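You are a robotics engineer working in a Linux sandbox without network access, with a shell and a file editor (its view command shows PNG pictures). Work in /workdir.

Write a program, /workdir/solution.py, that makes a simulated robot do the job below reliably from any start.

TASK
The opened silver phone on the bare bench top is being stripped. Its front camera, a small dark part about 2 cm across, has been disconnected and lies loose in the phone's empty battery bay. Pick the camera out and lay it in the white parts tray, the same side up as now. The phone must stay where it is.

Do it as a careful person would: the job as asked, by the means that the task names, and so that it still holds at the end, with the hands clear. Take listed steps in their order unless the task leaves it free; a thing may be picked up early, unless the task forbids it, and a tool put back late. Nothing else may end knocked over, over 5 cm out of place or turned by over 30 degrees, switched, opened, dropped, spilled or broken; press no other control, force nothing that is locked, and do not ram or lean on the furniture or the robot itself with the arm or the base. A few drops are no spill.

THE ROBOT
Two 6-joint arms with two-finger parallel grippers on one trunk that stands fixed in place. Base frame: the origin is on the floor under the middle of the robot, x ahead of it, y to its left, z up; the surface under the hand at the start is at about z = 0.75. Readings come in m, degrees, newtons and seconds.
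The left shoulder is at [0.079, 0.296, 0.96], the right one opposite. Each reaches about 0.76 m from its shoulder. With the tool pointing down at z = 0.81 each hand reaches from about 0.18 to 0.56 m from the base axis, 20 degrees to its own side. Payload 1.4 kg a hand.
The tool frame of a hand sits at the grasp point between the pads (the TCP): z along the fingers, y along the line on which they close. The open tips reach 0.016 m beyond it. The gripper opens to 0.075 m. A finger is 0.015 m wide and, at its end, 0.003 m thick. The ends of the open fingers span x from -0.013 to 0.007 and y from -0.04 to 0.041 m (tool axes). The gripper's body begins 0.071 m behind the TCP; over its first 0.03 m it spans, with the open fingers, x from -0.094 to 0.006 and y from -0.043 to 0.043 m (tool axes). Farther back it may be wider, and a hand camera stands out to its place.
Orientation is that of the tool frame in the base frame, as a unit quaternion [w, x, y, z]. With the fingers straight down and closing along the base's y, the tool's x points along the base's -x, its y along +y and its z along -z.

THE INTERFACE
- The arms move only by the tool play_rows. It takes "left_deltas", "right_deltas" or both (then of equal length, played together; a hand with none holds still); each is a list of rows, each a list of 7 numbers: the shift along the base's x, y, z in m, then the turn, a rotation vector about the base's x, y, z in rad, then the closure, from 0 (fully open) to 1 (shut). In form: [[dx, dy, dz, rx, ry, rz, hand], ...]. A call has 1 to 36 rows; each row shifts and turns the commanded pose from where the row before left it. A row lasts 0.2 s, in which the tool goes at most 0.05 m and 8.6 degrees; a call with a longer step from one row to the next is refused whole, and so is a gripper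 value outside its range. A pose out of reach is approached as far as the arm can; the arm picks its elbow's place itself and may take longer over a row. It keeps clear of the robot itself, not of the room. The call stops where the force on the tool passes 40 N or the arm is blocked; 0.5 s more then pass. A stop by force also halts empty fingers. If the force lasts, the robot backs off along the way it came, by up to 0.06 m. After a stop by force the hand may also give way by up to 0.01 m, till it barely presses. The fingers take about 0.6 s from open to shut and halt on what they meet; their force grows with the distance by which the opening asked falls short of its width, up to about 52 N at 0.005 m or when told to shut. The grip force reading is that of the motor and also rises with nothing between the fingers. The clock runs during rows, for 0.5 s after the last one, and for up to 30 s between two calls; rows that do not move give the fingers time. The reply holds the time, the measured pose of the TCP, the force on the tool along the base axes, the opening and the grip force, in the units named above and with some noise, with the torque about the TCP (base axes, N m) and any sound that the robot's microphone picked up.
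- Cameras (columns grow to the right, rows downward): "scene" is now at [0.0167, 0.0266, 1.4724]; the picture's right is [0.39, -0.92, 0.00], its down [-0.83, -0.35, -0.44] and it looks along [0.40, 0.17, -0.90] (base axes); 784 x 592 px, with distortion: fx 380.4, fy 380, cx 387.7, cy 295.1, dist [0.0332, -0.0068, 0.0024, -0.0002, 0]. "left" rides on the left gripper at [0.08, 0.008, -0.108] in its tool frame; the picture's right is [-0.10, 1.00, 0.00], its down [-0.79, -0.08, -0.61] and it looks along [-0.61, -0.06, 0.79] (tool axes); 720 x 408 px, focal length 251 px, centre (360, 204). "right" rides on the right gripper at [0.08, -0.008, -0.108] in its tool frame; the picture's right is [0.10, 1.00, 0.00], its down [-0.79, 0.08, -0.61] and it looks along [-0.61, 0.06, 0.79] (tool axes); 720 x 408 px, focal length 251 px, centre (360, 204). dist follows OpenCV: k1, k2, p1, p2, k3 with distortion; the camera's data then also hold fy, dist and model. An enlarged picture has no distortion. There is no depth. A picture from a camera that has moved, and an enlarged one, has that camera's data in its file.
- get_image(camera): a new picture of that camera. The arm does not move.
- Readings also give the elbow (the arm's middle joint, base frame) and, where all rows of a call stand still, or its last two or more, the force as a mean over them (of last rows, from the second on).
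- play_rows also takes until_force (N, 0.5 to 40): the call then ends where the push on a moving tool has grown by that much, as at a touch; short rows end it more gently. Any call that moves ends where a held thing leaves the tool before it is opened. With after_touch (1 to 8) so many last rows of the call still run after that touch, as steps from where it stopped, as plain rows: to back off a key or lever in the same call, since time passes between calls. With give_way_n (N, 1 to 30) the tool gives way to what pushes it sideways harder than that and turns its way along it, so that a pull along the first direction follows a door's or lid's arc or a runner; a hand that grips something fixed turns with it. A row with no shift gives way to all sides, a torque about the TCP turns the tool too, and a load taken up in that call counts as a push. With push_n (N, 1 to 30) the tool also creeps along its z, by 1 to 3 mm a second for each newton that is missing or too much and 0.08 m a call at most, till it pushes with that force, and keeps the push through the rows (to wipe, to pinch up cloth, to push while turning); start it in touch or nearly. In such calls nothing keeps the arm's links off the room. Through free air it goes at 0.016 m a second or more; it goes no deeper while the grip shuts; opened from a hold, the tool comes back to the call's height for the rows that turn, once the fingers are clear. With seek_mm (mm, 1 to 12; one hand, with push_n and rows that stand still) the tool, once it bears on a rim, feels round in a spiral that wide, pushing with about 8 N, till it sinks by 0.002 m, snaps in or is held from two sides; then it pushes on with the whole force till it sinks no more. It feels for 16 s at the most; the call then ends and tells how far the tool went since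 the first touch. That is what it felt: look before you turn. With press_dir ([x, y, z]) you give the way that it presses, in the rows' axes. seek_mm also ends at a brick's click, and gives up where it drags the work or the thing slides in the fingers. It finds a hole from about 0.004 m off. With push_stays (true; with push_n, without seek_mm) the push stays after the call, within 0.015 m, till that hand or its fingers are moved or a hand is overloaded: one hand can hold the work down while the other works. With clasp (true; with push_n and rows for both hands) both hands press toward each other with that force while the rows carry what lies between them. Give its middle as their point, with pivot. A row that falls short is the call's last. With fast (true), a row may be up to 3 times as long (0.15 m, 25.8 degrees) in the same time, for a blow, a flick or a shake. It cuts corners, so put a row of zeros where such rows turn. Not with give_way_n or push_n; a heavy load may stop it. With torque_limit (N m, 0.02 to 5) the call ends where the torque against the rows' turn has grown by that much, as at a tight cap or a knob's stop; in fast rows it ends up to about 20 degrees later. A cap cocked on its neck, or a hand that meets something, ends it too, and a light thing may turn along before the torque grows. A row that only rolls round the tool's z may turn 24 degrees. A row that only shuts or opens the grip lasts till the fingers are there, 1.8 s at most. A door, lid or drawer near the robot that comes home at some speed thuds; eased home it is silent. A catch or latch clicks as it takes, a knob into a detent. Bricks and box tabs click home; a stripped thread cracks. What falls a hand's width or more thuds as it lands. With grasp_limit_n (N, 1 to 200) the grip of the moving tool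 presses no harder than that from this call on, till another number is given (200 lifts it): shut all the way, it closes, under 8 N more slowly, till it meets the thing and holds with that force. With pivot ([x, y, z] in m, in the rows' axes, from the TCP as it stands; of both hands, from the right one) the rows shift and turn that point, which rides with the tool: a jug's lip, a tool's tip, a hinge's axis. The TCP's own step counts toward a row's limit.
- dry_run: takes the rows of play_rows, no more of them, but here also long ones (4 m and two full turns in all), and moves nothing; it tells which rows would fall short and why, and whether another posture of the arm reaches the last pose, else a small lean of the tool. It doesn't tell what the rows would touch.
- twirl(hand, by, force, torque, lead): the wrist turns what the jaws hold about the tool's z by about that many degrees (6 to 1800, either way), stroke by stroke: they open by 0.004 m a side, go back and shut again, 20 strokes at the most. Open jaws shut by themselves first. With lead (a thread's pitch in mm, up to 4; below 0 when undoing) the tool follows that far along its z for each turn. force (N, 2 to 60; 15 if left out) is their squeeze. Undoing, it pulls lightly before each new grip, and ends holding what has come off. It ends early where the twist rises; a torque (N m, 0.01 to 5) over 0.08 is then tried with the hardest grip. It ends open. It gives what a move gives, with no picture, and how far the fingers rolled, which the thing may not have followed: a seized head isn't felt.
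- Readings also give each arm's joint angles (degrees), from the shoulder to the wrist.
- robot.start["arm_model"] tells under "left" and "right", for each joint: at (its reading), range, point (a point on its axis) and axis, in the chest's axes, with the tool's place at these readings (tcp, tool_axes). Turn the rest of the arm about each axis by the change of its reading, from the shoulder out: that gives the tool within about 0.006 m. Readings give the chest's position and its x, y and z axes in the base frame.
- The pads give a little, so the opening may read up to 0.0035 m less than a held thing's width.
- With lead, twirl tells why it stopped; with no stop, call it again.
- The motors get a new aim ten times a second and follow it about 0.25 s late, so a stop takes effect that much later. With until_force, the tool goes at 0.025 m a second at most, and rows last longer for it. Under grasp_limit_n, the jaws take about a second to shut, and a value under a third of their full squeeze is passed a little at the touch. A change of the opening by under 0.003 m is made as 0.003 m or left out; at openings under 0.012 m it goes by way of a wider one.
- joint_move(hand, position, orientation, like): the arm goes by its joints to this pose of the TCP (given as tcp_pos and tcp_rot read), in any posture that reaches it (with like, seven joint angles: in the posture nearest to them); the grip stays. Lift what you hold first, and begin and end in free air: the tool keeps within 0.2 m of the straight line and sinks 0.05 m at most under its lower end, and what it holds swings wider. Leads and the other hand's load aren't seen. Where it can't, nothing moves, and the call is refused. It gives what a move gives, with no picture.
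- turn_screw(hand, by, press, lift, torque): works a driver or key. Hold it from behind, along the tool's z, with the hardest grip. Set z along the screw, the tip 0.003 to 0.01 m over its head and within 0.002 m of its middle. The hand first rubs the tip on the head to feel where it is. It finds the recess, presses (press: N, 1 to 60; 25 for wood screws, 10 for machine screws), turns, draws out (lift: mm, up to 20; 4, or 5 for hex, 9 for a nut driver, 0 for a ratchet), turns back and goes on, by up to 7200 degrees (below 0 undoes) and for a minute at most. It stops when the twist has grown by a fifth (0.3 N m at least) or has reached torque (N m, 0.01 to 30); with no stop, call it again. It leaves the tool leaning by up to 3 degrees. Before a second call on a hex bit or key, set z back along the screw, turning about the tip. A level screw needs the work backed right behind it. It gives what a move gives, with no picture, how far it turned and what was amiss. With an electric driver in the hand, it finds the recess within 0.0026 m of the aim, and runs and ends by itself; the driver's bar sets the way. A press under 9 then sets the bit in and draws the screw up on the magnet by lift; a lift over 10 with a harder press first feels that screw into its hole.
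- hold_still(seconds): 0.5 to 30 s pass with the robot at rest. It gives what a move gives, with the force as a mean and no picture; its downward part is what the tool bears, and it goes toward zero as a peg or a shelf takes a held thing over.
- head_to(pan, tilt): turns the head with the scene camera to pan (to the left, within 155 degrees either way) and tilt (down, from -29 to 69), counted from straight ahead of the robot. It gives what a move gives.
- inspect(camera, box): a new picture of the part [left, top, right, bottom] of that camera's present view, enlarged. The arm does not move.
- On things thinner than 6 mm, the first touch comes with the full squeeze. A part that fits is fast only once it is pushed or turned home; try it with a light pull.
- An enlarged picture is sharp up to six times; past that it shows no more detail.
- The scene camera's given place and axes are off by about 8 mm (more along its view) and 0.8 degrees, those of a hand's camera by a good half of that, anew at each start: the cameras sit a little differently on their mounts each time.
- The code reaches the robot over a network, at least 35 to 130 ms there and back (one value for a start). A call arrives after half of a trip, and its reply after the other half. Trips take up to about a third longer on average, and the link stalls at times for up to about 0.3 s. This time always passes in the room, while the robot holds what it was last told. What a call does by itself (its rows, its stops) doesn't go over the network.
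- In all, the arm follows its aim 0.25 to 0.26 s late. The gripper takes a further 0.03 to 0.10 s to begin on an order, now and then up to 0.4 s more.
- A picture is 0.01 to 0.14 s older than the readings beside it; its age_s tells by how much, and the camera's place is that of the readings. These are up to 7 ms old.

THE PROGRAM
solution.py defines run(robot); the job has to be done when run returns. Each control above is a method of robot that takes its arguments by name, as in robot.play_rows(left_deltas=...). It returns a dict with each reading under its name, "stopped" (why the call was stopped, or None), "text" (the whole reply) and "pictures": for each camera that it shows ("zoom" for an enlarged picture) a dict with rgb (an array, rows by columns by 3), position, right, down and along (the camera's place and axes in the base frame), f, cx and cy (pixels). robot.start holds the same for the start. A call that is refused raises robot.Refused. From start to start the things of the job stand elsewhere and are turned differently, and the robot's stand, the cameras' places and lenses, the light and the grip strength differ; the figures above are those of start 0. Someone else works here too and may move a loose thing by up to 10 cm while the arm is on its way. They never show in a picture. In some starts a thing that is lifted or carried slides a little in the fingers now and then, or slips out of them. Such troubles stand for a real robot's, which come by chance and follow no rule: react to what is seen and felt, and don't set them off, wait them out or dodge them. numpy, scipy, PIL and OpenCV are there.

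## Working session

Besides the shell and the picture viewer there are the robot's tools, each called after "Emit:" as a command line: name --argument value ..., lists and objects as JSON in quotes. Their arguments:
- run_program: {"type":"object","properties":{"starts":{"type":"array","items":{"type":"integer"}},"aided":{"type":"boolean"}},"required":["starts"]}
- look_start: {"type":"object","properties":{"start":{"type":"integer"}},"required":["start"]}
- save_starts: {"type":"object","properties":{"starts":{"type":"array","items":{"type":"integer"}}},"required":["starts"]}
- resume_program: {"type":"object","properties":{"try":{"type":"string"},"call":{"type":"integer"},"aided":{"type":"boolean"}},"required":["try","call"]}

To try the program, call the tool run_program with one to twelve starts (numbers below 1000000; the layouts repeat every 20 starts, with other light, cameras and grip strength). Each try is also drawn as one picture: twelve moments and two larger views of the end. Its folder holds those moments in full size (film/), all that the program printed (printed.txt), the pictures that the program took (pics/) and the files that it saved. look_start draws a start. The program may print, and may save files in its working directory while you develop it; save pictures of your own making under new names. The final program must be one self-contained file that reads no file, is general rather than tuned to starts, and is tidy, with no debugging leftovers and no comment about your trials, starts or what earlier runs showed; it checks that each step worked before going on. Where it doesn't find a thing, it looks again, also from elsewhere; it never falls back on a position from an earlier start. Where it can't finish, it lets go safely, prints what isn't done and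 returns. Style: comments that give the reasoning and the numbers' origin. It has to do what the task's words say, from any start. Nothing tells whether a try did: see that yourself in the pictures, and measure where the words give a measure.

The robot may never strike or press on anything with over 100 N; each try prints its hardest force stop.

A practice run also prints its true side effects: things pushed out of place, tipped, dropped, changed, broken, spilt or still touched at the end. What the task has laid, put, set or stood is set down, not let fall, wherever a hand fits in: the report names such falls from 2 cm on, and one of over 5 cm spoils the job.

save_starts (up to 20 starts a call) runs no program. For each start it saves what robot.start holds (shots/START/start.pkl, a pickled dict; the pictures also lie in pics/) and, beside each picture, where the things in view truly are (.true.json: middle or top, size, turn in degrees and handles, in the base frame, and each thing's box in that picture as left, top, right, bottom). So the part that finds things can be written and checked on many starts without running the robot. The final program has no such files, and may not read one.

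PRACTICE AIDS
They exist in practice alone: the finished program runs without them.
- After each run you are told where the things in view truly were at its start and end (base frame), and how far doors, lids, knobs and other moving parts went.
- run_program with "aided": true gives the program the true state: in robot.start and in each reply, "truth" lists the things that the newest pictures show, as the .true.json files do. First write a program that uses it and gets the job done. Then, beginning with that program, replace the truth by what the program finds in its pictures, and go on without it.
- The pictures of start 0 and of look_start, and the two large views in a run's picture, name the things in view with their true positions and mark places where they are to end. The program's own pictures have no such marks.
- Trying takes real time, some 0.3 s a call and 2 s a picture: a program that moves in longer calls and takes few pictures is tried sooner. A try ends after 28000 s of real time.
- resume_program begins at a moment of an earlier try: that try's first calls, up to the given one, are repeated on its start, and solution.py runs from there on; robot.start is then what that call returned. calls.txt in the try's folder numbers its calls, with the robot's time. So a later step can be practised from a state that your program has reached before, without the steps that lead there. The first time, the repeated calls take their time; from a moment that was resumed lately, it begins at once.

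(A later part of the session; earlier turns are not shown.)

Emit:
run_program --starts '[0]' --aided true

```text
start 0: the program ran to its end; ended at 7 s after 12 calls; force stops 0; side effects: none; picture: runs/002_start0/film.png
truly, at the start (base frame, m): front camera middle [0.476, 0.149, 0.753], turned -90.0 degrees; white parts tray top [0.422, -0.036, 0.753], turned -24.0 degrees; opened phone middle [0.48, 0.14, 0.753], turned -90.0 degrees; parts tray middle [0.422, -0.036, 0.757], turned -24.0 degrees; speaker module middle [0.43, 0.12, 0.753], turned -90.0 degrees; logic board middle [0.49, 0.132, 0.753], turned -90.0 degrees; speaker module middle [0.699, 0.306, 0.8], turned -85.0 degrees; fan dial middle [0.566, 0.581, 0.951], turned to 0.0 degrees (shut 0.0, open 120.0); fan rotor middle [0.597, 0.509, 1.156], turned to -0.2 degrees (shut 0.0, open 360.0)
truly, at the end (base frame, m): front camera middle [0.476, 0.149, 0.753], turned -90.0 degrees; white parts tray top [0.422, -0.036, 0.753], turned -24.0 degrees; opened phone middle [0.48, 0.14, 0.753], turned -90.0 degrees; logic board middle [0.49, 0.132, 0.753], turned -90.0 degrees; phone screw middle [0.449, 0.127, 0.753], turned -90.0 degrees; phone screw middle [0.511, 0.112, 0.753], turned -90.0 degrees; phone screw middle [0.442, 0.112, 0.753], turned -90.0 degrees; speaker module middle [0.43, 0.12, 0.753], turned -90.0 degrees; rear camera middle [0.541, 0.12, 0.753], turned -90.0 degrees; parts tray middle [0.422, -0.036, 0.757], turned -24.0 degrees; speaker module middle [0.699, 0.306, 0.8], turned -85.0 degrees; speaker module middle [0.712, 0.301, 0.793], turned -82.0 degrees; opened phone middle [0.747, 0.33, 0.8], turned -85.0 degrees; logic board middle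 [0.757, 0.322, 0.799], turned -85.0 degrees; opened phone middle [0.759, 0.327, 0.793], turned -82.0 degrees; mobile phone middle [0.76, 0.324, 0.786], turned -88.0 degrees
truly, parts that move: fan dial turns from 0 (shut) to 120 (open) degrees: 0 at the start, 0 to 0 on the way, 0 at the end; fan rotor turns from 0 (shut) to 360 (open) degrees: -0.2 at the start, -0.2 to -0.2 on the way, -0.2 at the end
pening: 0.0332
left_grip_force: 0.1
left_joint angles: [18.0, 54.6, 0.0, 60.3, 64.3, 89.6, 17.9]
left_elbow: [0.2842, 0.227, 1.1129]
right_tcp_pos: [0.3232, -0.0807, 0.9216]
right_tcp_rot: [0.001, -0.001, 1.0, 0.006]
right_wrist_force: [-0.2, -0.5, -0.5]
right_mean force: [0.01, -0.25, 0.15]
right_moment: [0.0, 0.01, -0.05]
right_opening: 0.0752
right_grip_force: 0.1
right_joint angles: [35.3, 23.8, 0.0, 89.0, 66.8, 89.5, 35.2]
right_elbow: [0.163, -0.227, 1.2022]
left joints allow a turn about the tool's z of: [140.0, -100.0]
chest position: [-0.0001, 0.0001, 0.9599]
chest axes: [[1.0, 0.0, 0.0], [0.0, 1.0, 0.0], [0.0, 0.0, 1.0]]
head pan, tilt: [23.1, 64.0] []
2.04 times; it has an f, cx and cy of its own
time: 5.4
left_tcp_pos: [0.479, 0.1485, 0.805]
left_tcp_rot: [0.006, 0.0, 1.0, -0.005]
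left_wrist_force: [-0.1, 0.2, 1.9]
left_mean force: [0.23, 0.01, 2.06]
left_moment: [-0.03, 0.04, -0.02]
left_opening: 0.0332
left_grip_force: 0.0
left_joint angles: [18.0, 56.0, 0.0, 61.9, 61.2, 89.6, 18.0]
left_elbow: [0.287, 0.2258, 1.1079]
right_tcp_pos: [0.3232, -0.0807, 0.9216]
right_tcp_rot: [0.001, -0.001, 1.0, 0.006]
right_wrist_force: [0.9, 0.4, 1.1]
right_mean force: [0.37, 0.09, 0.16]
right_moment: [0.01, -0.03, 0.02]
right_opening: 0.0752
right_grip_force: 0.0
right_joint angles: [35.3, 23.8, 0.0, 89.0, 66.8, 89.5, 35.2]
right_elbow: [0.163, -0.227, 1.2022]
left joints allow a turn about the tool's z of: [140.0, -100.0]
chest position: [-0.0001, 0.0001, 0.9599]
chest axes: [[1.0, 0.0, 0.0], [0.0, 1.0, 0.0], [0.0, 0.0, 1.0]]
head pan, tilt: [23.1, 64.0] []
2.04 times; it has an f, cx and cy of its own
time: 6.8
left_tcp_pos: [0.4761, 0.1489, 0.8056]
left_tcp_rot: [0.0, 0.001, 1.0, -0.003]
left_wrist_force: [-5.9, 2.4, 0.4]
left_mean force: [-5.85, 2.36, -0.34]
left_moment: [-0.06, -0.05, -0.01]
left_opening: 0.0
left_grip_force: 36.4
left_joint angles: [18.1, 56.1, 0.0, 61.7, 62.1, 89.7, 18.0]
left_elbow: [0.2869, 0.2261, 1.107]
right_tcp_pos: [0.3232, -0.0807, 0.9216]
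right_tcp_rot: [0.001, -0.001, 1.0, 0.006]
right_wrist_force: [1.0, 0.1, -1.0]
right_mean force: [0.22, 0.03, 0.28]
right_moment: [-0.01, 0.02, -0.02]
right_opening: 0.0752
right_grip_force: 0.1
right_joint angles: [35.3, 23.8, 0.0, 89.0, 66.8, 89.5, 35.2]
right_elbow: [0.163, -0.227, 1.2022]
left joints allow a turn about the tool's z of: [140.0, -100.0]
chest position: [-0.0001, 0.0001, 0.9599]
chest axes: [[1.0, 0.0, 0.0], [0.0, 1.0, 0.0], [0.0, 0.0, 1.0]]
head pan, tilt: [23.1, 64.0] []
```

```bash
cd /workdir; ls -R runs/002_start0; cat runs/002_start0/calls.txt; head -c 5000 runs/002_start0/printed.txt
```

```text
runs/002_start0:
calls.txt
film
film.png
log.pkl
pics
printed.txt
solution.py

runs/002_start0/film:
00_0s.png
01_0s.png
02_0s.png
03_5s.png
04_5s.png
05_5s.png
06_5s.png
07_5s.png
08_5s.png
09_7s.png
10_7s.png
11_7s.png

runs/002_start0/pics:
000_left.json
000_left.png
000_right.json
000_right.png
000_scene.json
000_scene.png
001_zoom.json
001_zoom.png
003_left.json
003_left.png
004_zoom.json
004_zoom.png
006_left.json
006_left.png
007_zoom.json
007_zoom.png
010_left.json
010_left.png
011_zoom.json
011_zoom.png
013_zoom.json
013_zoom.png
1 0.1 s inspect
2 2.5 s play_rows
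3 2.6 s get_image
4 2.6 s inspect
5 4.0 s play_rows
6 4.1 s get_image
7 4.2 s inspect
8 5.4 s play_rows
9 5.5 s get_image
10 5.6 s inspect
11 6.8 s play_rows
12 6.8 s inspect
dict_keys(['stopped', 'text', 'time', 'left_tcp_pos', 'left_tcp_rot', 'left_wrist_force', 'left_moment', 'left_opening', 'left_grip_force', 'left_joint angles', 'left_elbow', 'right_tcp_pos', 'right_tcp_rot', 'right_wrist_force', 'right_moment', 'right_opening', 'right_grip_force', 'right_joint angles', 'right_elbow', 'chest position', 'chest axes', 'head pan, tilt', 'truth', 'pictures', 'arm_model'])
[{'name': 'front camera', 'centre': [0.476, 0.149, 0.753], 'size': [0.018, 0.017, 0.004], 'yaw': -90.0, 'tilt': 0, 'foot_top_z': [0.751, 0.755]}, {'name': 'white parts tray', 'top': [0.422, -0.036, 0.753], 'size': [0.1, 0.13], 'yaw': -24.0}, {'name': 'opened phone', 'centre': [0.48, 0.14, 0.753], 'size': [0.067, 0.138, 0.007], 'yaw': -90.0, 'tilt': 0, 'foot_top_z': [0.75, 0.757]}, {'name': 'parts tray', 'centre': [0.422, -0.036, 0.757], 'size': [0.11, 0.14, 0.014], 'yaw': -24.0, 'tilt': 0, 'foot_top_z': [0.75, 0.764]}, {'name': 'speaker module', 'centre': [0.43, 0.12, 0.753], 'size': [0.022, 0.029, 0.004], 'yaw': -90.0, 'tilt': 0, 'foot_top_z': [0.751, 0.756]}, {'name': 'logic board', 'centre': [0.49, 0.132, 0.753], 'size': [0.045, 0.087, 0.004], 'yaw': -90.0, 'tilt': 0, 'foot_top_z': [0.751, 0.755]}, {'name': 'speaker module', 'centre': [0.699, 0.306, 0.8], 'size': [0.022, 0.029, 0.004], 'yaw': -85.0, 'tilt': 0, 'foot_top_z': [0.797, 0.802]}, {'name': 'fan dial', 'centre': [0.566, 0.581, 0.951], 'handles': [[0.563, 0.581, 0.951]], 'moves': 'turns', 'axis': [1.0, 0.0, 0.01], 'pivot': [0.575, 0.581, 0.951], 'now': 0.0, 'shut_open': [0.0, 120.0]}, {'name': 'fan rotor', 'centre': [0.597, 0.509, 1.156], 'moves':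 'turns', 'axis': [0.0, -1.0, 0.0], 'pivot': [0.597, 0.573, 1.157], 'now': -0.2, 'shut_open': [0.0, 360.0]}]
7.38 times; it has an f, cx and cy of its own
time: 2.5
left_tcp_pos: [0.4764, 0.1494, 0.8718]
left_tcp_rot: [0.005, 0.001, 1.0, -0.005]
left_wrist_force: [0.7, -0.8, 0.8]
left_mean force: [-2.48, 1.32, -0.01]
left_moment: [-0.03, 0.07, -0.05]
left_opening: 0.0332
left_grip_force: 0.0
left_joint angles: [18.0, 52.5, 0.0, 53.1, 73.7, 89.6, 17.9]
left_elbow: [0.278, 0.229, 1.121]
right_tcp_pos: [0.3232, -0.0807, 0.9216]
right_tcp_rot: [0.001, -0.001, 1.0, 0.006]
right_wrist_force: [0.4, -0.8, -0.5]
right_mean force: [0.39, -0.04, 0.07]
right_moment: [0.0, -0.01, 0.0]
right_opening: 0.0752
right_grip_force: 0.1
right_joint angles: [35.3, 23.8, 0.0, 89.0, 66.8, 89.5, 35.2]
right_elbow: [0.163, -0.227, 1.2022]
left joints allow a turn about the tool's z of: [140.0, -100.0]
chest position: [-0.0001, 0.0001, 0.9599]
chest axes: [[1.0, 0.0, 0.0], [0.0, 1.0, 0.0], [0.0, 0.0, 1.0]]
head pan, tilt: [23.1, 64.0] []
2.04 times; it has an f, cx and cy of its own
time: 4.0
left_tcp_pos: [0.4781, 0.149, 0.8236]
left_tcp_rot: [0.005, 0.0, 1.0, -0.005]
left_wrist_force: [1.2, -0.7, 1.2]
left_mean force: [2.02, -0.52, 1.33]
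left_moment: [-0.01, 0.0, -0.03]
left_opening: 0.0332
left_grip_force: 0.1
left_joint angles: [18.0, 54.6, 0.0, 60.3, 64.3, 89.6, 17.9]
left_elbow: [0.2842, 0.227, 1.1129]
right_tcp_pos: [0.3232, -0.0807, 0.9216]
right_tcp_rot: [0.001, -0.001, 1.0, 0.006]
right_wrist_force: [-0.2, -0.5, -0.5]
right_mean force: [0.01, -0.25, 0.15]
right_moment: [0.0, 0.01, -0.05]
right_opening: 0.0752
right_grip_force: 0.1
right_joint angles: [35.3, 23.8, 0.0, 89.0, 66.8, 89.5, 35.2]
right_elbow: [0.163, -0.227, 1.2022]
left joints allow a turn about the tool's z of: [140.0, -100.0]
chest position: [-0.0001, 0.0001, 0.9599]
chest axes: [[1.0, 0.0, 0.0], [0.0, 1.0, 0.0], [0.0, 0.0, 1.0]]
head pan, tilt: [23.1, 64.0] []
2.04 times; it has an f, cx and cy of its own
time: 5.4
left_tcp_pos: [0.479, 0.1485, 0.805]
left_tcp_rot: [0.006, 0.0, 1.0, -0.005]
left_wrist_force: [-0.1, 0.2, 1.9]
left_mean force: [0.23, 0.01, 2.06]
left_moment: [-0.03, 0.04, -0.02]
left_opening: 0.0332
left_grip_force: 0.0
left_joint angles: [18.0, 56.0, 0.0, 61.9, 61.2, 89.6, 18.0]
left_elbow: [0.287, 0.2258, 1.1079]
right_tcp_pos: [0.3232, -0.0807, 0.9216]
right_tcp_rot: [0.001, -0.001, 1.0, 0.006]
right_wrist_force: [0.9, 0.4, 1.1]
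right_mean force: [0.37, 0.09, 0.16]
right_moment: [0.01, -0.03, 0.02]
right_opening: 0.0752
right_grip_force: 0.0
right_joint angles: [35.3, 23.8, 0.0, 89.0, 66.8, 89.5, 35.2]
right_elbow: [0.163, -0.227, 1.2022]
left joints allow a turn about the tool's z of: [140.0, -100.0]
chest position: [-0.0001, 0.0001, 0.9599]
chest axes: [[1.0, 0.0, 0.0], [0.0, 1.0, 0.0], [0.0, 0.0, 1.0]]
head pan, tilt: [23.1, 64.0] []
2.04 times; it has an f, cx and cy of its own
time: 6.8
left_tcp_pos: [0.4761, 0.1489, 0.8056]
left_tcp_rot: [0.0, 0.001, 1.0, -0.003]
left_wrist_force: [-5.9, 2.4, 0.4]
left_mean force: [-5.85, 2.36, -0.34]
left_moment: [-0.06, -0.05, -0.01]
left_opening: 0.0
left_grip_force: 36.4
left_joint angles: [18.1, 56.1, 0.0, 61.7, 62.1, 89.7, 18.0]
left_elbow: [0.2869, 0.2261, 1.107]
right_tcp_pos: [0.3232, -0.0807, 0.9216]
right_tcp_rot: [0.001, -0.001, 1.0, 0.006]
right_wrist_force: [1.0, 0.1, -1.0]
right_mean for
```

View /workdir/runs/002_start0/film.png

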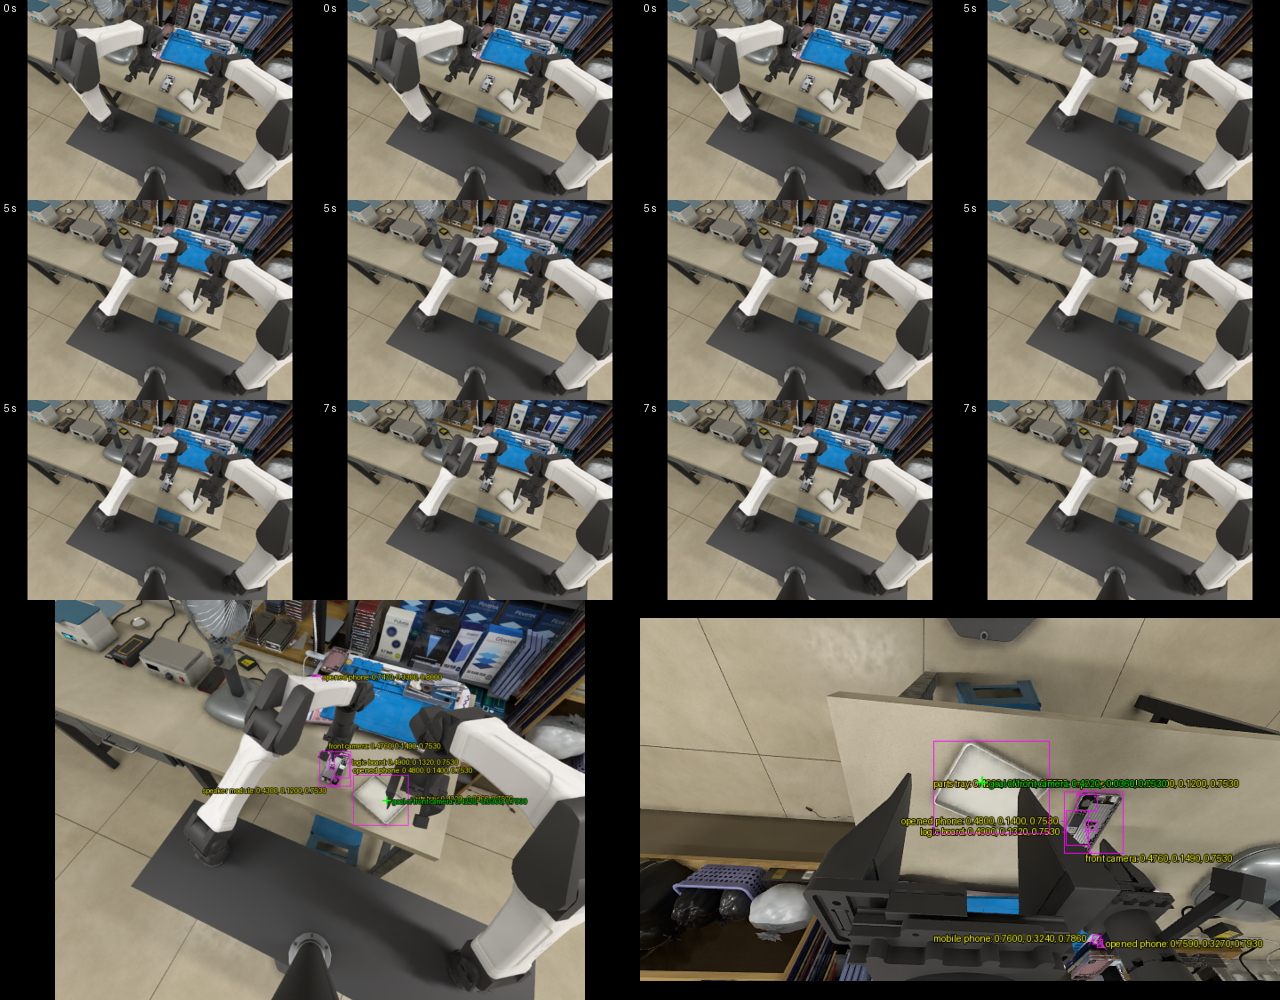

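```bash
cd /workdir; cat > mont.py <<'E'
import sys
from PIL import Image, ImageDraw
out=sys.argv[1]; cols=int(sys.argv[2]); fs=sys.argv[3:]
ims=[Image.open(f).convert('RGB') for f in fs]
w=max(i.width for i in ims); h=max(i.height for i in ims)
rows=(len(ims)+cols-1)//cols
W=Image.new('RGB',(w*cols,h*rows))
d=ImageDraw.Draw(W)
for k,i in enumerate(ims):
    W.paste(i,((k%cols)*w,(k//cols)*h)); d.text(((k%cols)*w+3,(k//cols)*h+3),fs[k][-40:],fill=(255,255,0))
W.save(out)
E
P=runs/002_start0/pics; python3 mont.py pics/a.png 3 $P/001_zoom.png $P/003_left.png $P/004_zoom.png $P/006_left.png $P/007_zoom.png $P/010_left.png $P/011_zoom.png $P/013_zoom.png; cat $P/001_zoom.json $P/004_zoom.json
```

```text
{"position": [0.0167, 0.0266, 1.4724], "right": [0.3916, -0.9201, 0.0], "down": [-0.8268, -0.3519, -0.4388], "along": [0.4038, 0.1719, -0.8986], "f": 2807.1, "cx": 190.6, "cy": 628.7, "age_s": 0.12}{"position": [0.3951, 0.1574, 0.9796], "right": [0.0989, 0.9951, -0.009], "down": [0.7801, -0.0719, 0.6214], "along": [0.6177, -0.0685, -0.7834], "f": 512.6, "cx": 360.0, "cy": 212.2, "age_s": 0.101}
```

View /workdir/pics/a.png

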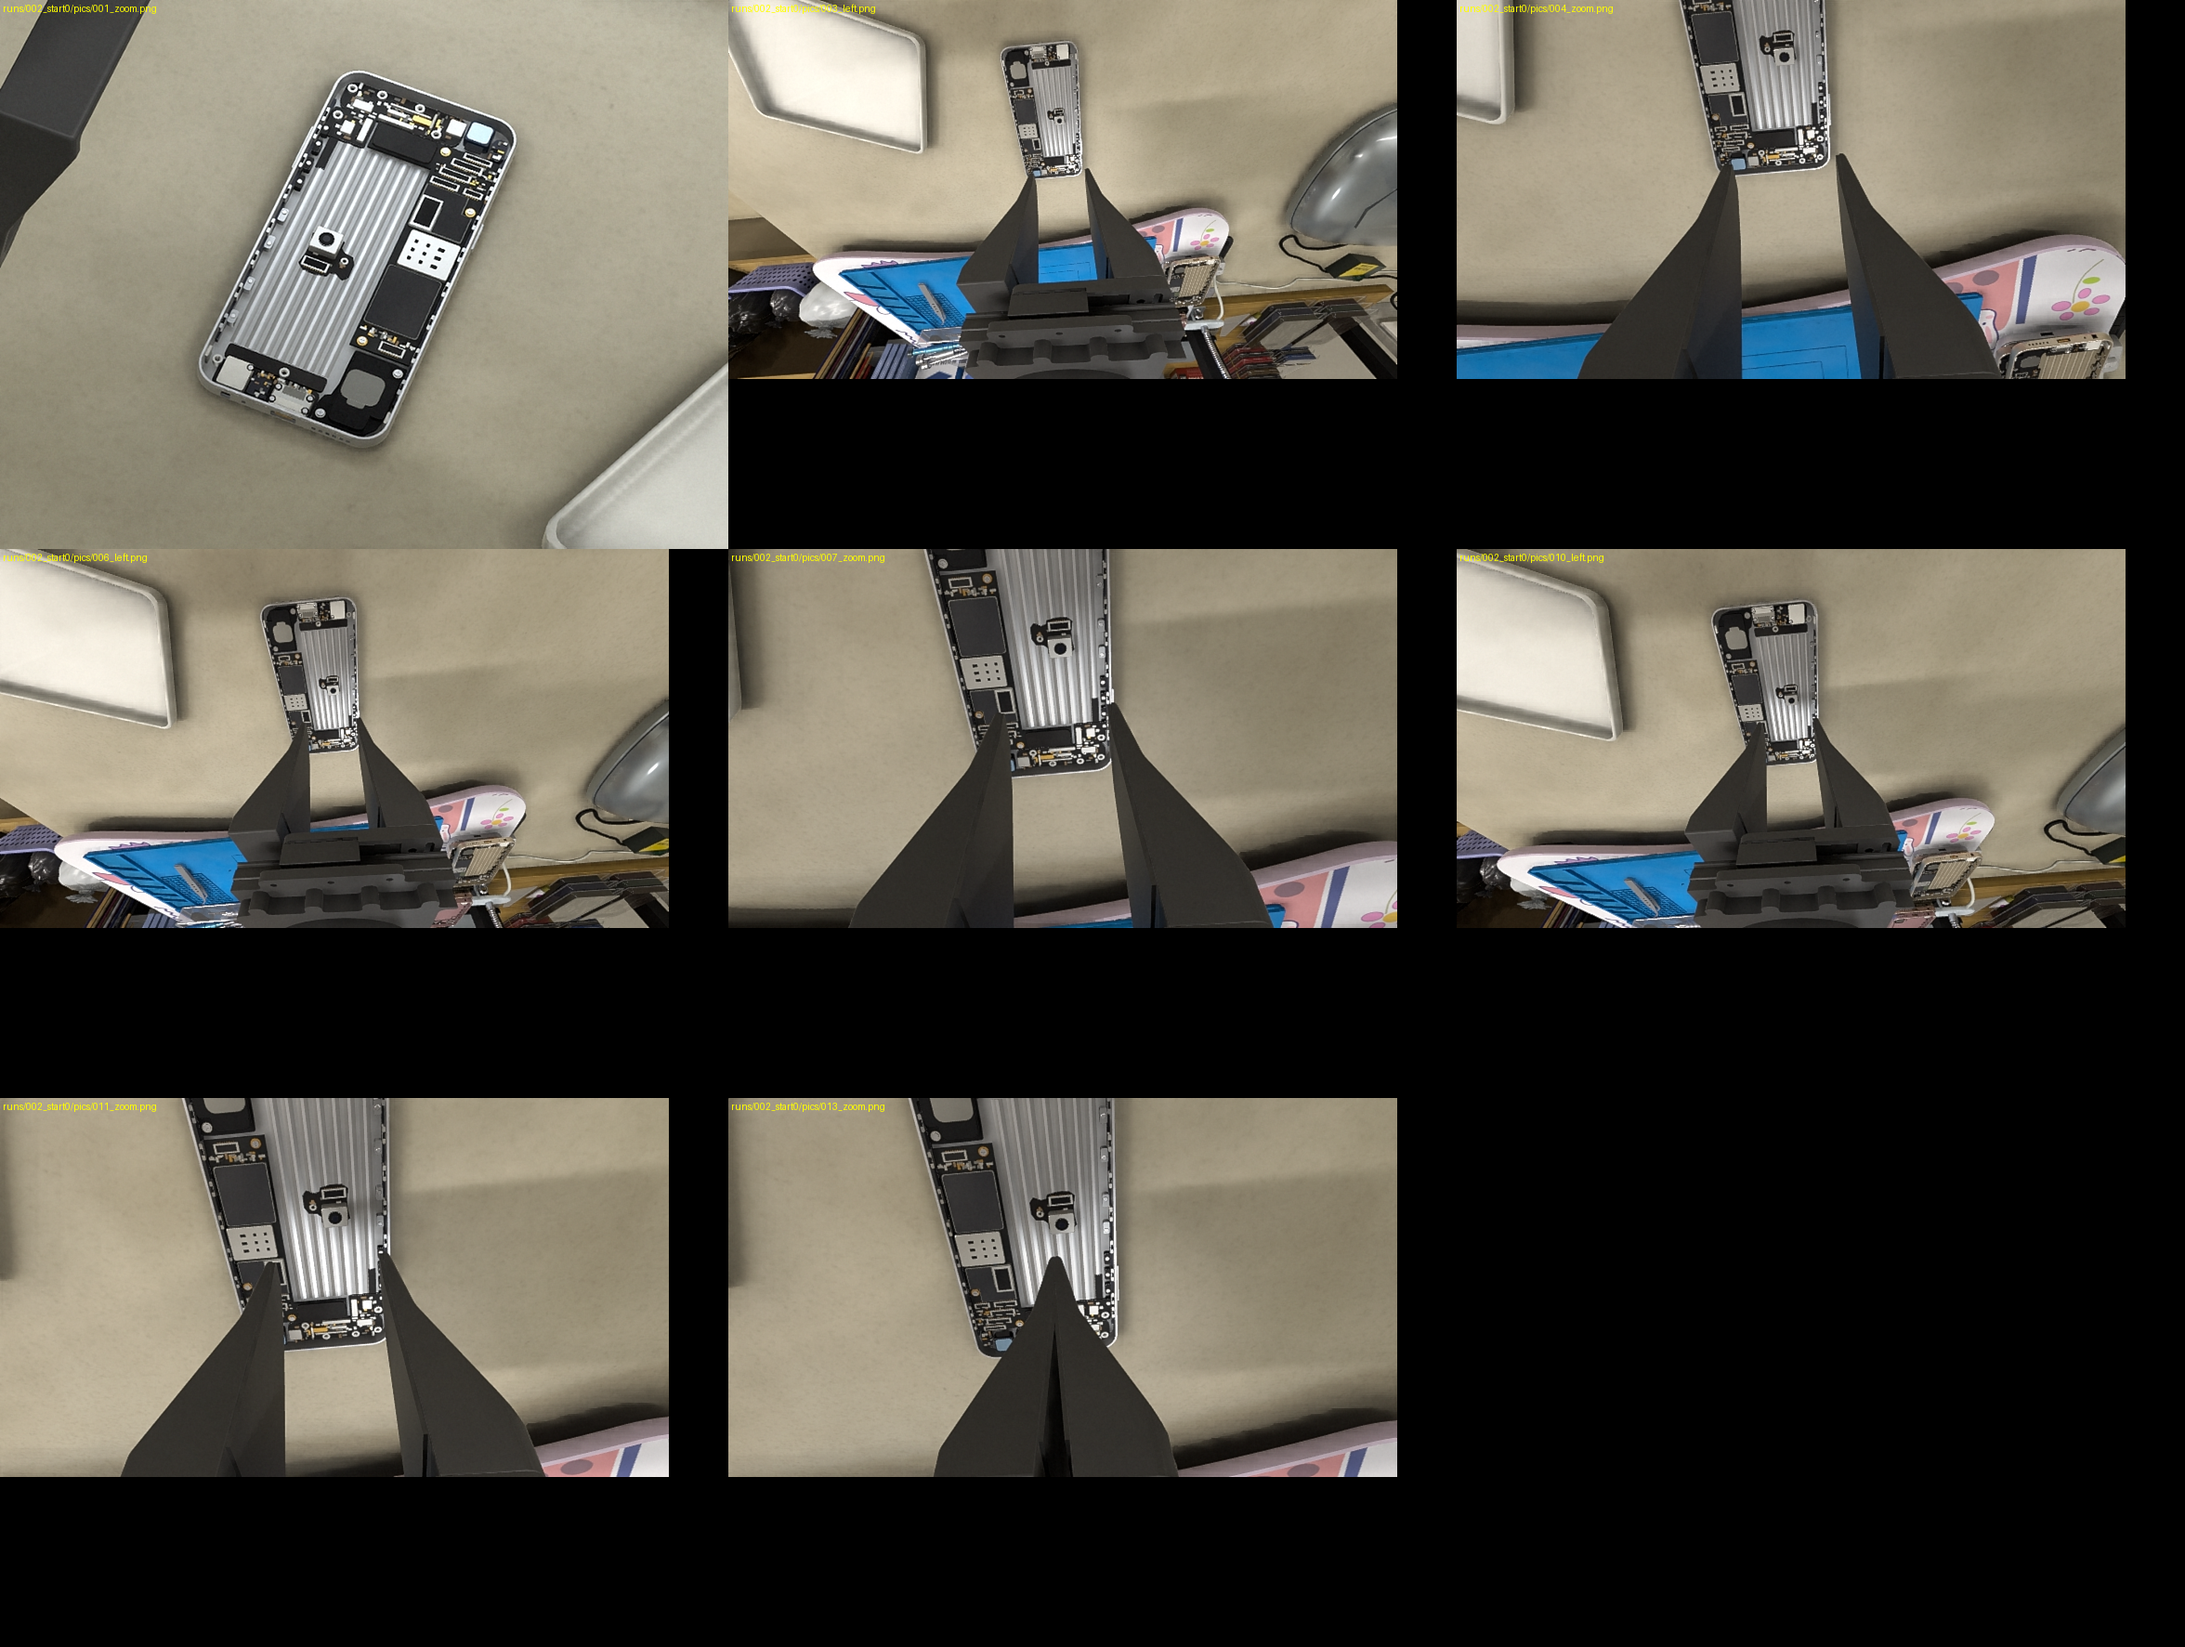

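```bash
cd /workdir; cat > solution.py <<'E'
import numpy as np, pickle
from scipy.spatial.transform import Rotation as Rot
def q2R(q): return Rot.from_quat([q[1],q[2],q[3],q[0]])
def run(robot):
    s=robot.start
    tr=s['truth']
    part=[t for t in tr if t['name']=='front camera'][0] if isinstance(tr,list) else None
    c=np.array(part['centre'])
    st={h:[np.array(s[h+'_tcp_pos']),q2R(s[h+'_tcp_rot'])] for h in ('left','right')}
    log=[]
    def move(h,P,Rn,g):
        p,R=st[h]
        d=P-p; rv=(Rn*R.inv()).as_rotvec()
        n=int(max(np.linalg.norm(d)/0.03,np.linalg.norm(rv)/0.12))+1
        rows=[list(d/n)+list(rv/n)+[g]]*n+[[0]*6+[g]]*2
        r=robot.play_rows(**{h+'_deltas':rows})
        st[h]=[P,Rn]
        print(h,P,r[h+'_tcp_pos'],r[h+'_tcp_rot'],r['stopped'],r['text'][:r['text'].find('time:')])
        return r
    def zoom(cam,X,half):
        r=robot.get_image(camera=cam); log.append(r)
        p=r['pictures'][cam]
        d=X-p['position']; u=p['cx']+p['f']*(d@p['right'])/(d@p['along']); v=p['cy']+p['f']*(d@p['down'])/(d@p['along'])
        r=robot.inspect(camera=cam,box=[int(u-half*1.7),int(v-half),int(u+half*1.7),int(v+half)]); log.append(r)
    R0=q2R([0,0,1,0])
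    Rz=lambda a:Rot.from_euler('z',a,degrees=True)
    Ry=lambda a:Rot.from_euler('y',a,degrees=True)
    zoom('scene',c,45)
    for yaw,tilt in ((0,0),(-45,0),(-90,0),(0,35),(60,0)):
        r=move('left',c+[0,0,0.05],Rz(yaw)*Ry(tilt)*R0,0.55)
        zoom('left',c,45)
    r=move('left',np.array([0.40,0.1,0.85]),R0,0.7)
    r=move('right',np.array([0.38,-0.04,0.86]),Rz(80)*Ry(-45)*R0,0.0)
    zoom('right',np.array([0.40,0.1,0.85]),45)
    zoom('scene',np.array([0.40,0.1,0.85]),45)
    r=move('left',np.array([0.40,0.1,0.85]),Rz(-80)*R0,0.7)
    zoom('right',np.array([0.40,0.1,0.85]),45)
    zoom('scene',np.array([0.40,0.1,0.85]),45)
    pickle.dump(log,open('log.pkl','wb'))
E
```

```text
(no output)
```

Emit:
run_program --starts '[1]' --aided true

```text
start 1: the program ran to its end; ended at 25 s after 28 calls; force stops 0; side effects: none; picture: runs/003_start1/film.png
truly, at the start (base frame, m): front camera middle [0.426, 0.099, 0.753], turned -90.0 degrees; white parts tray top [0.337, -0.108, 0.753], turned -27.0 degrees; opened phone middle [0.43, 0.09, 0.753], turned -90.0 degrees; parts tray middle [0.337, -0.108, 0.757], turned -27.0 degrees; speaker module middle [0.38, 0.07, 0.753], turned -90.0 degrees; logic board middle [0.439, 0.082, 0.753], turned -90.0 degrees; rear camera middle [0.491, 0.07, 0.753], turned -90.0 degrees; speaker module middle [0.649, 0.256, 0.8], turned -85.0 degrees; opened phone middle [0.697, 0.28, 0.8], turned -85.0 degrees; logic board middle [0.707, 0.273, 0.799], turned -85.0 degrees; tweezer arm middle [0.709, -0.136, 0.792], turned to 3.2 degrees (shut 0.0, open 3.0); opened phone middle [0.709, 0.278, 0.793], turned -81.0 degrees; mobile phone middle [0.71, 0.274, 0.786], turned -88.0 degrees;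 logic board middle [0.72, 0.271, 0.792], turned -81.0 degrees; table fan middle [0.551, 0.524, 0.935], turned -90.0 degrees; fan rotor middle [0.547, 0.46, 1.156], turned to -0.2 degrees (shut 0.0, open 360.0)
truly, at the end (base frame, m): front camera middle [0.426, 0.099, 0.753], turned -90.0 degrees; white parts tray top [0.337, -0.108, 0.753], turned -27.0 degrees; opened phone middle [0.43, 0.09, 0.753], turned -90.0 degrees; speaker module middle [0.38, 0.07, 0.753], turned -90.0 degrees; logic board middle [0.439, 0.082, 0.753], turned -90.0 degrees; rear camera middle [0.491, 0.07, 0.753], turned -90.0 degrees; parts tray middle [0.337, -0.108, 0.757], turned -27.0 degrees; speaker module middle [0.649, 0.256, 0.8], turned -85.0 degrees; opened phone middle [0.697, 0.28, 0.8], turned -85.0 degrees; tweezer arm middle [0.709, -0.136, 0.792], turned to 3.2 degrees (shut 0.0, open 3.0); logic board middle [0.707, 0.273, 0.799], turned -85.0 degrees; opened phone middle [0.709, 0.278, 0.793], turned -81.0 degrees; mobile phone middle [0.71, 0.274, 0.786], turned -88.0 degrees; repair mat middle [0.75, 0.0, 0.786], turned -88.0 degrees; connector plate middle [0.775, 0.058, 0.786], turned -87.0 degrees; lap desk middle [0.767, 0.028, 0.766], turned -90.0 degrees
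truly, parts that move: tweezer arm turns from 0 (shut) to 3 (open) degrees: 3.2 at the start, 3.2 to 3.2 on the way, 3.2 at the end; fan rotor turns from 0 (shut) to 360 (open) degrees: -0.2 at the start, -0.2 to -0.2 on the way, -0.2 at the end
left [0.426 0.099 0.803] [0.4236, 0.1038, 0.8058] [-0.001, 0.001, 1.0, -0.001] None 
left [0.426 0.099 0.803] [0.4268, 0.1012, 0.8038] [0.002, 0.379, 0.926, 0.0] None 
left [0.426 0.099 0.803] [0.4245, 0.1014, 0.7978] [-0.006, 0.705, 0.709, -0.001] None 
left [0.426 0.099 0.803] [0.4259, 0.099, 0.8064] [-0.136, 0.441, 0.887, 0.002] None 
left [0.426 0.099 0.803] [0.4244, 0.102, 0.7977] [0.041, -0.082, 0.98, 0.179] None 
left [0.4  0.1  0.85] [0.4003, 0.1033, 0.8464] [0.129, 0.414, 0.891, 0.134] None 
right [ 0.38 -0.04  0.86] [0.3827, -0.0418, 0.8631] [0.297, -0.591, 0.709, 0.243] None 
left [0.4  0.1  0.85] [0.3986, 0.1005, 0.8466] [0.183, 0.891, 0.414, 0.014] None
```

```bash
cd /workdir; P=runs/003_start1/pics; ls $P | grep png; python3 mont.py pics/a.png 3 $P/*zoom.png; cat runs/003_start1/calls.txt
```

```text
000_left.png
000_right.png
000_scene.png
001_scene.png
002_zoom.png
004_left.png
005_zoom.png
008_left.png
009_zoom.png
011_left.png
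012_zoom.png
014_left.png
016_zoom.png
018_left.png
019_zoom.png
023_right.png
024_zoom.png
025_scene.png
026_zoom.png
028_right.png
029_zoom.png
030_scene.png
031_zoom.png
1 0.1 s get_image
2 0.2 s inspect
3 2.4 s play_rows
4 2.6 s get_image
5 2.7 s inspect
6 5.1 s play_rows
7 5.2 s get_image
8 5.4 s inspect
9 7.8 s play_rows
10 7.9 s get_image
11 8.0 s inspect
12 10.1 s play_rows
13 10.2 s get_image
14 10.3 s inspect
15 13.3 s play_rows
16 13.4 s get_image
17 13.6 s inspect
18 16.4 s play_rows
19 20.2 s play_rows
20 20.3 s get_image
21 20.5 s inspect
22 20.6 s get_image
23 20.7 s inspect
24 24.2 s play_rows
25 24.4 s get_image
26 24.5 s inspect
27 24.7 s get_image
28 24.9 s inspect
```

View /workdir/pics/a.png

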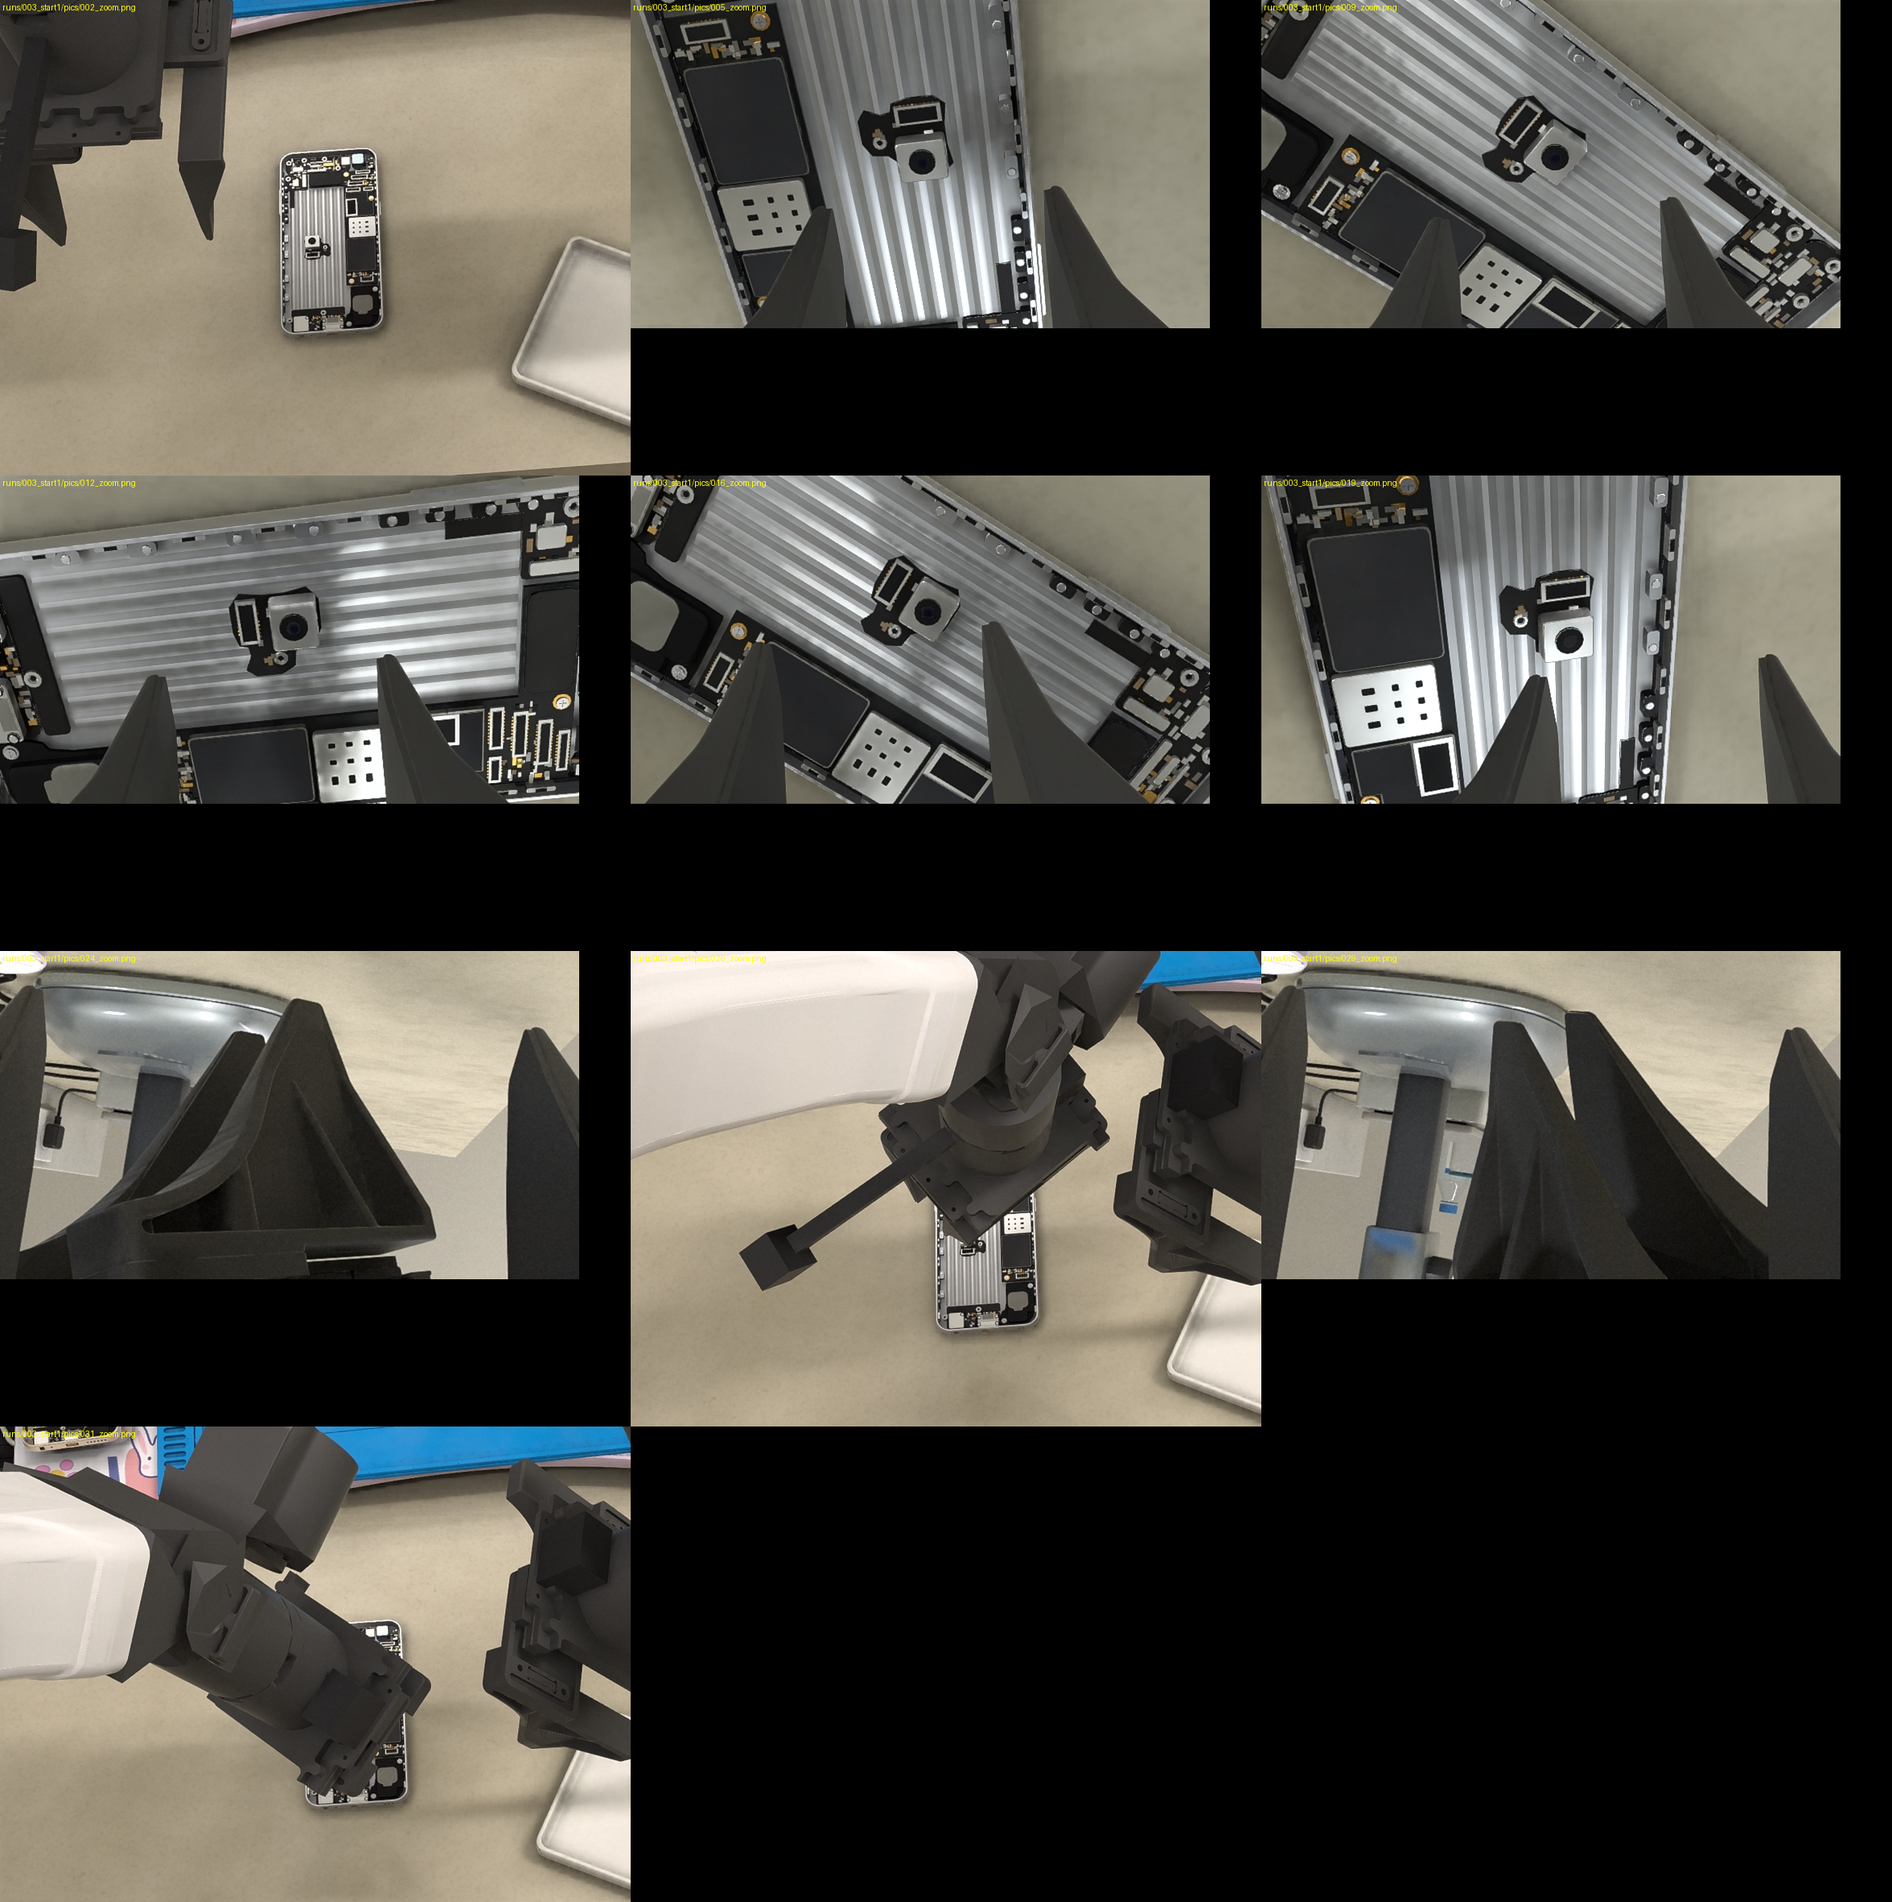

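```bash
cd /workdir; cat > lib.py <<'E'
import numpy as np, cv2, pickle, json
from scipy.spatial.transform import Rotation as Rot
def loadpic(base):
    j=json.load(open(base+'.json')); p={k:(np.array(v) if isinstance(v,list) else v) for k,v in j.items()}
    p['rgb']=cv2.imread(base+'.png')[:,:,::-1].copy(); return p
def project(p,X):
    d=np.asarray(X)-p['position']; z=d@p['along']; x=d@p['right']/z; y=d@p['down']/z
    if p.get('dist') is not None:
        k1,k2,p1,p2,k3=p['dist']; r2=x*x+y*y; s=1+k1*r2+k2*r2*r2+k3*r2**3
        x,y=x*s+2*p1*x*y+p2*(r2+2*x*x), y*s+p1*(r2+2*y*y)+2*p2*x*y
    return np.stack([p['cx']+p['f']*x,p['cy']+p.get('fy',p['f'])*y],-1)
def rect(p,c,z,hx,hy,res):
    xs=c[0]+hx-np.arange(int(2*hx/res))*res; ys=c[1]+hy-np.arange(int(2*hy/res))*res
    X=np.stack(np.broadcast_arrays(xs[:,None],ys[None,:],z),-1)
    uv=project(p,X).astype(np.float32)-0.5
    return cv2.remap(p['rgb'],uv[...,0],uv[...,1],cv2.INTER_CUBIC)
def save(f,im): cv2.imwrite(f,im[:,:,::-1] if im.ndim==3 else im)
E
python3 - <<'E'
from lib import *
p=loadpic('runs/002_start0/pics/001_zoom')
a=rect(p,[0.48,0.14],0.753,0.085,0.05,0.0001666)
ims=[a]
for n in ['005','012','019']:
    q=loadpic(f'runs/003_start1/pics/{n}_zoom')
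    im=q['rgb'][60:270,250:460]
    ims.append(cv2.resize(im,None,fx=3,fy=3,interpolation=cv2.INTER_CUBIC))
W=np.zeros((1260,600+1260,3),np.uint8)
W[:a.shape[0],:a.shape[1]]=a
W[:630,600:1230]=ims[1];W[:630,1230:]=ims[2];W[630:,600:1230]=ims[3]
q=loadpic('runs/003_start1/pics/024_zoom'); W[630:,1230:]=cv2.resize(q['rgb'][40:250,240:450],None,fx=3,fy=3)
save('pics/a.png',W)
E
```

```text
(no output)
```

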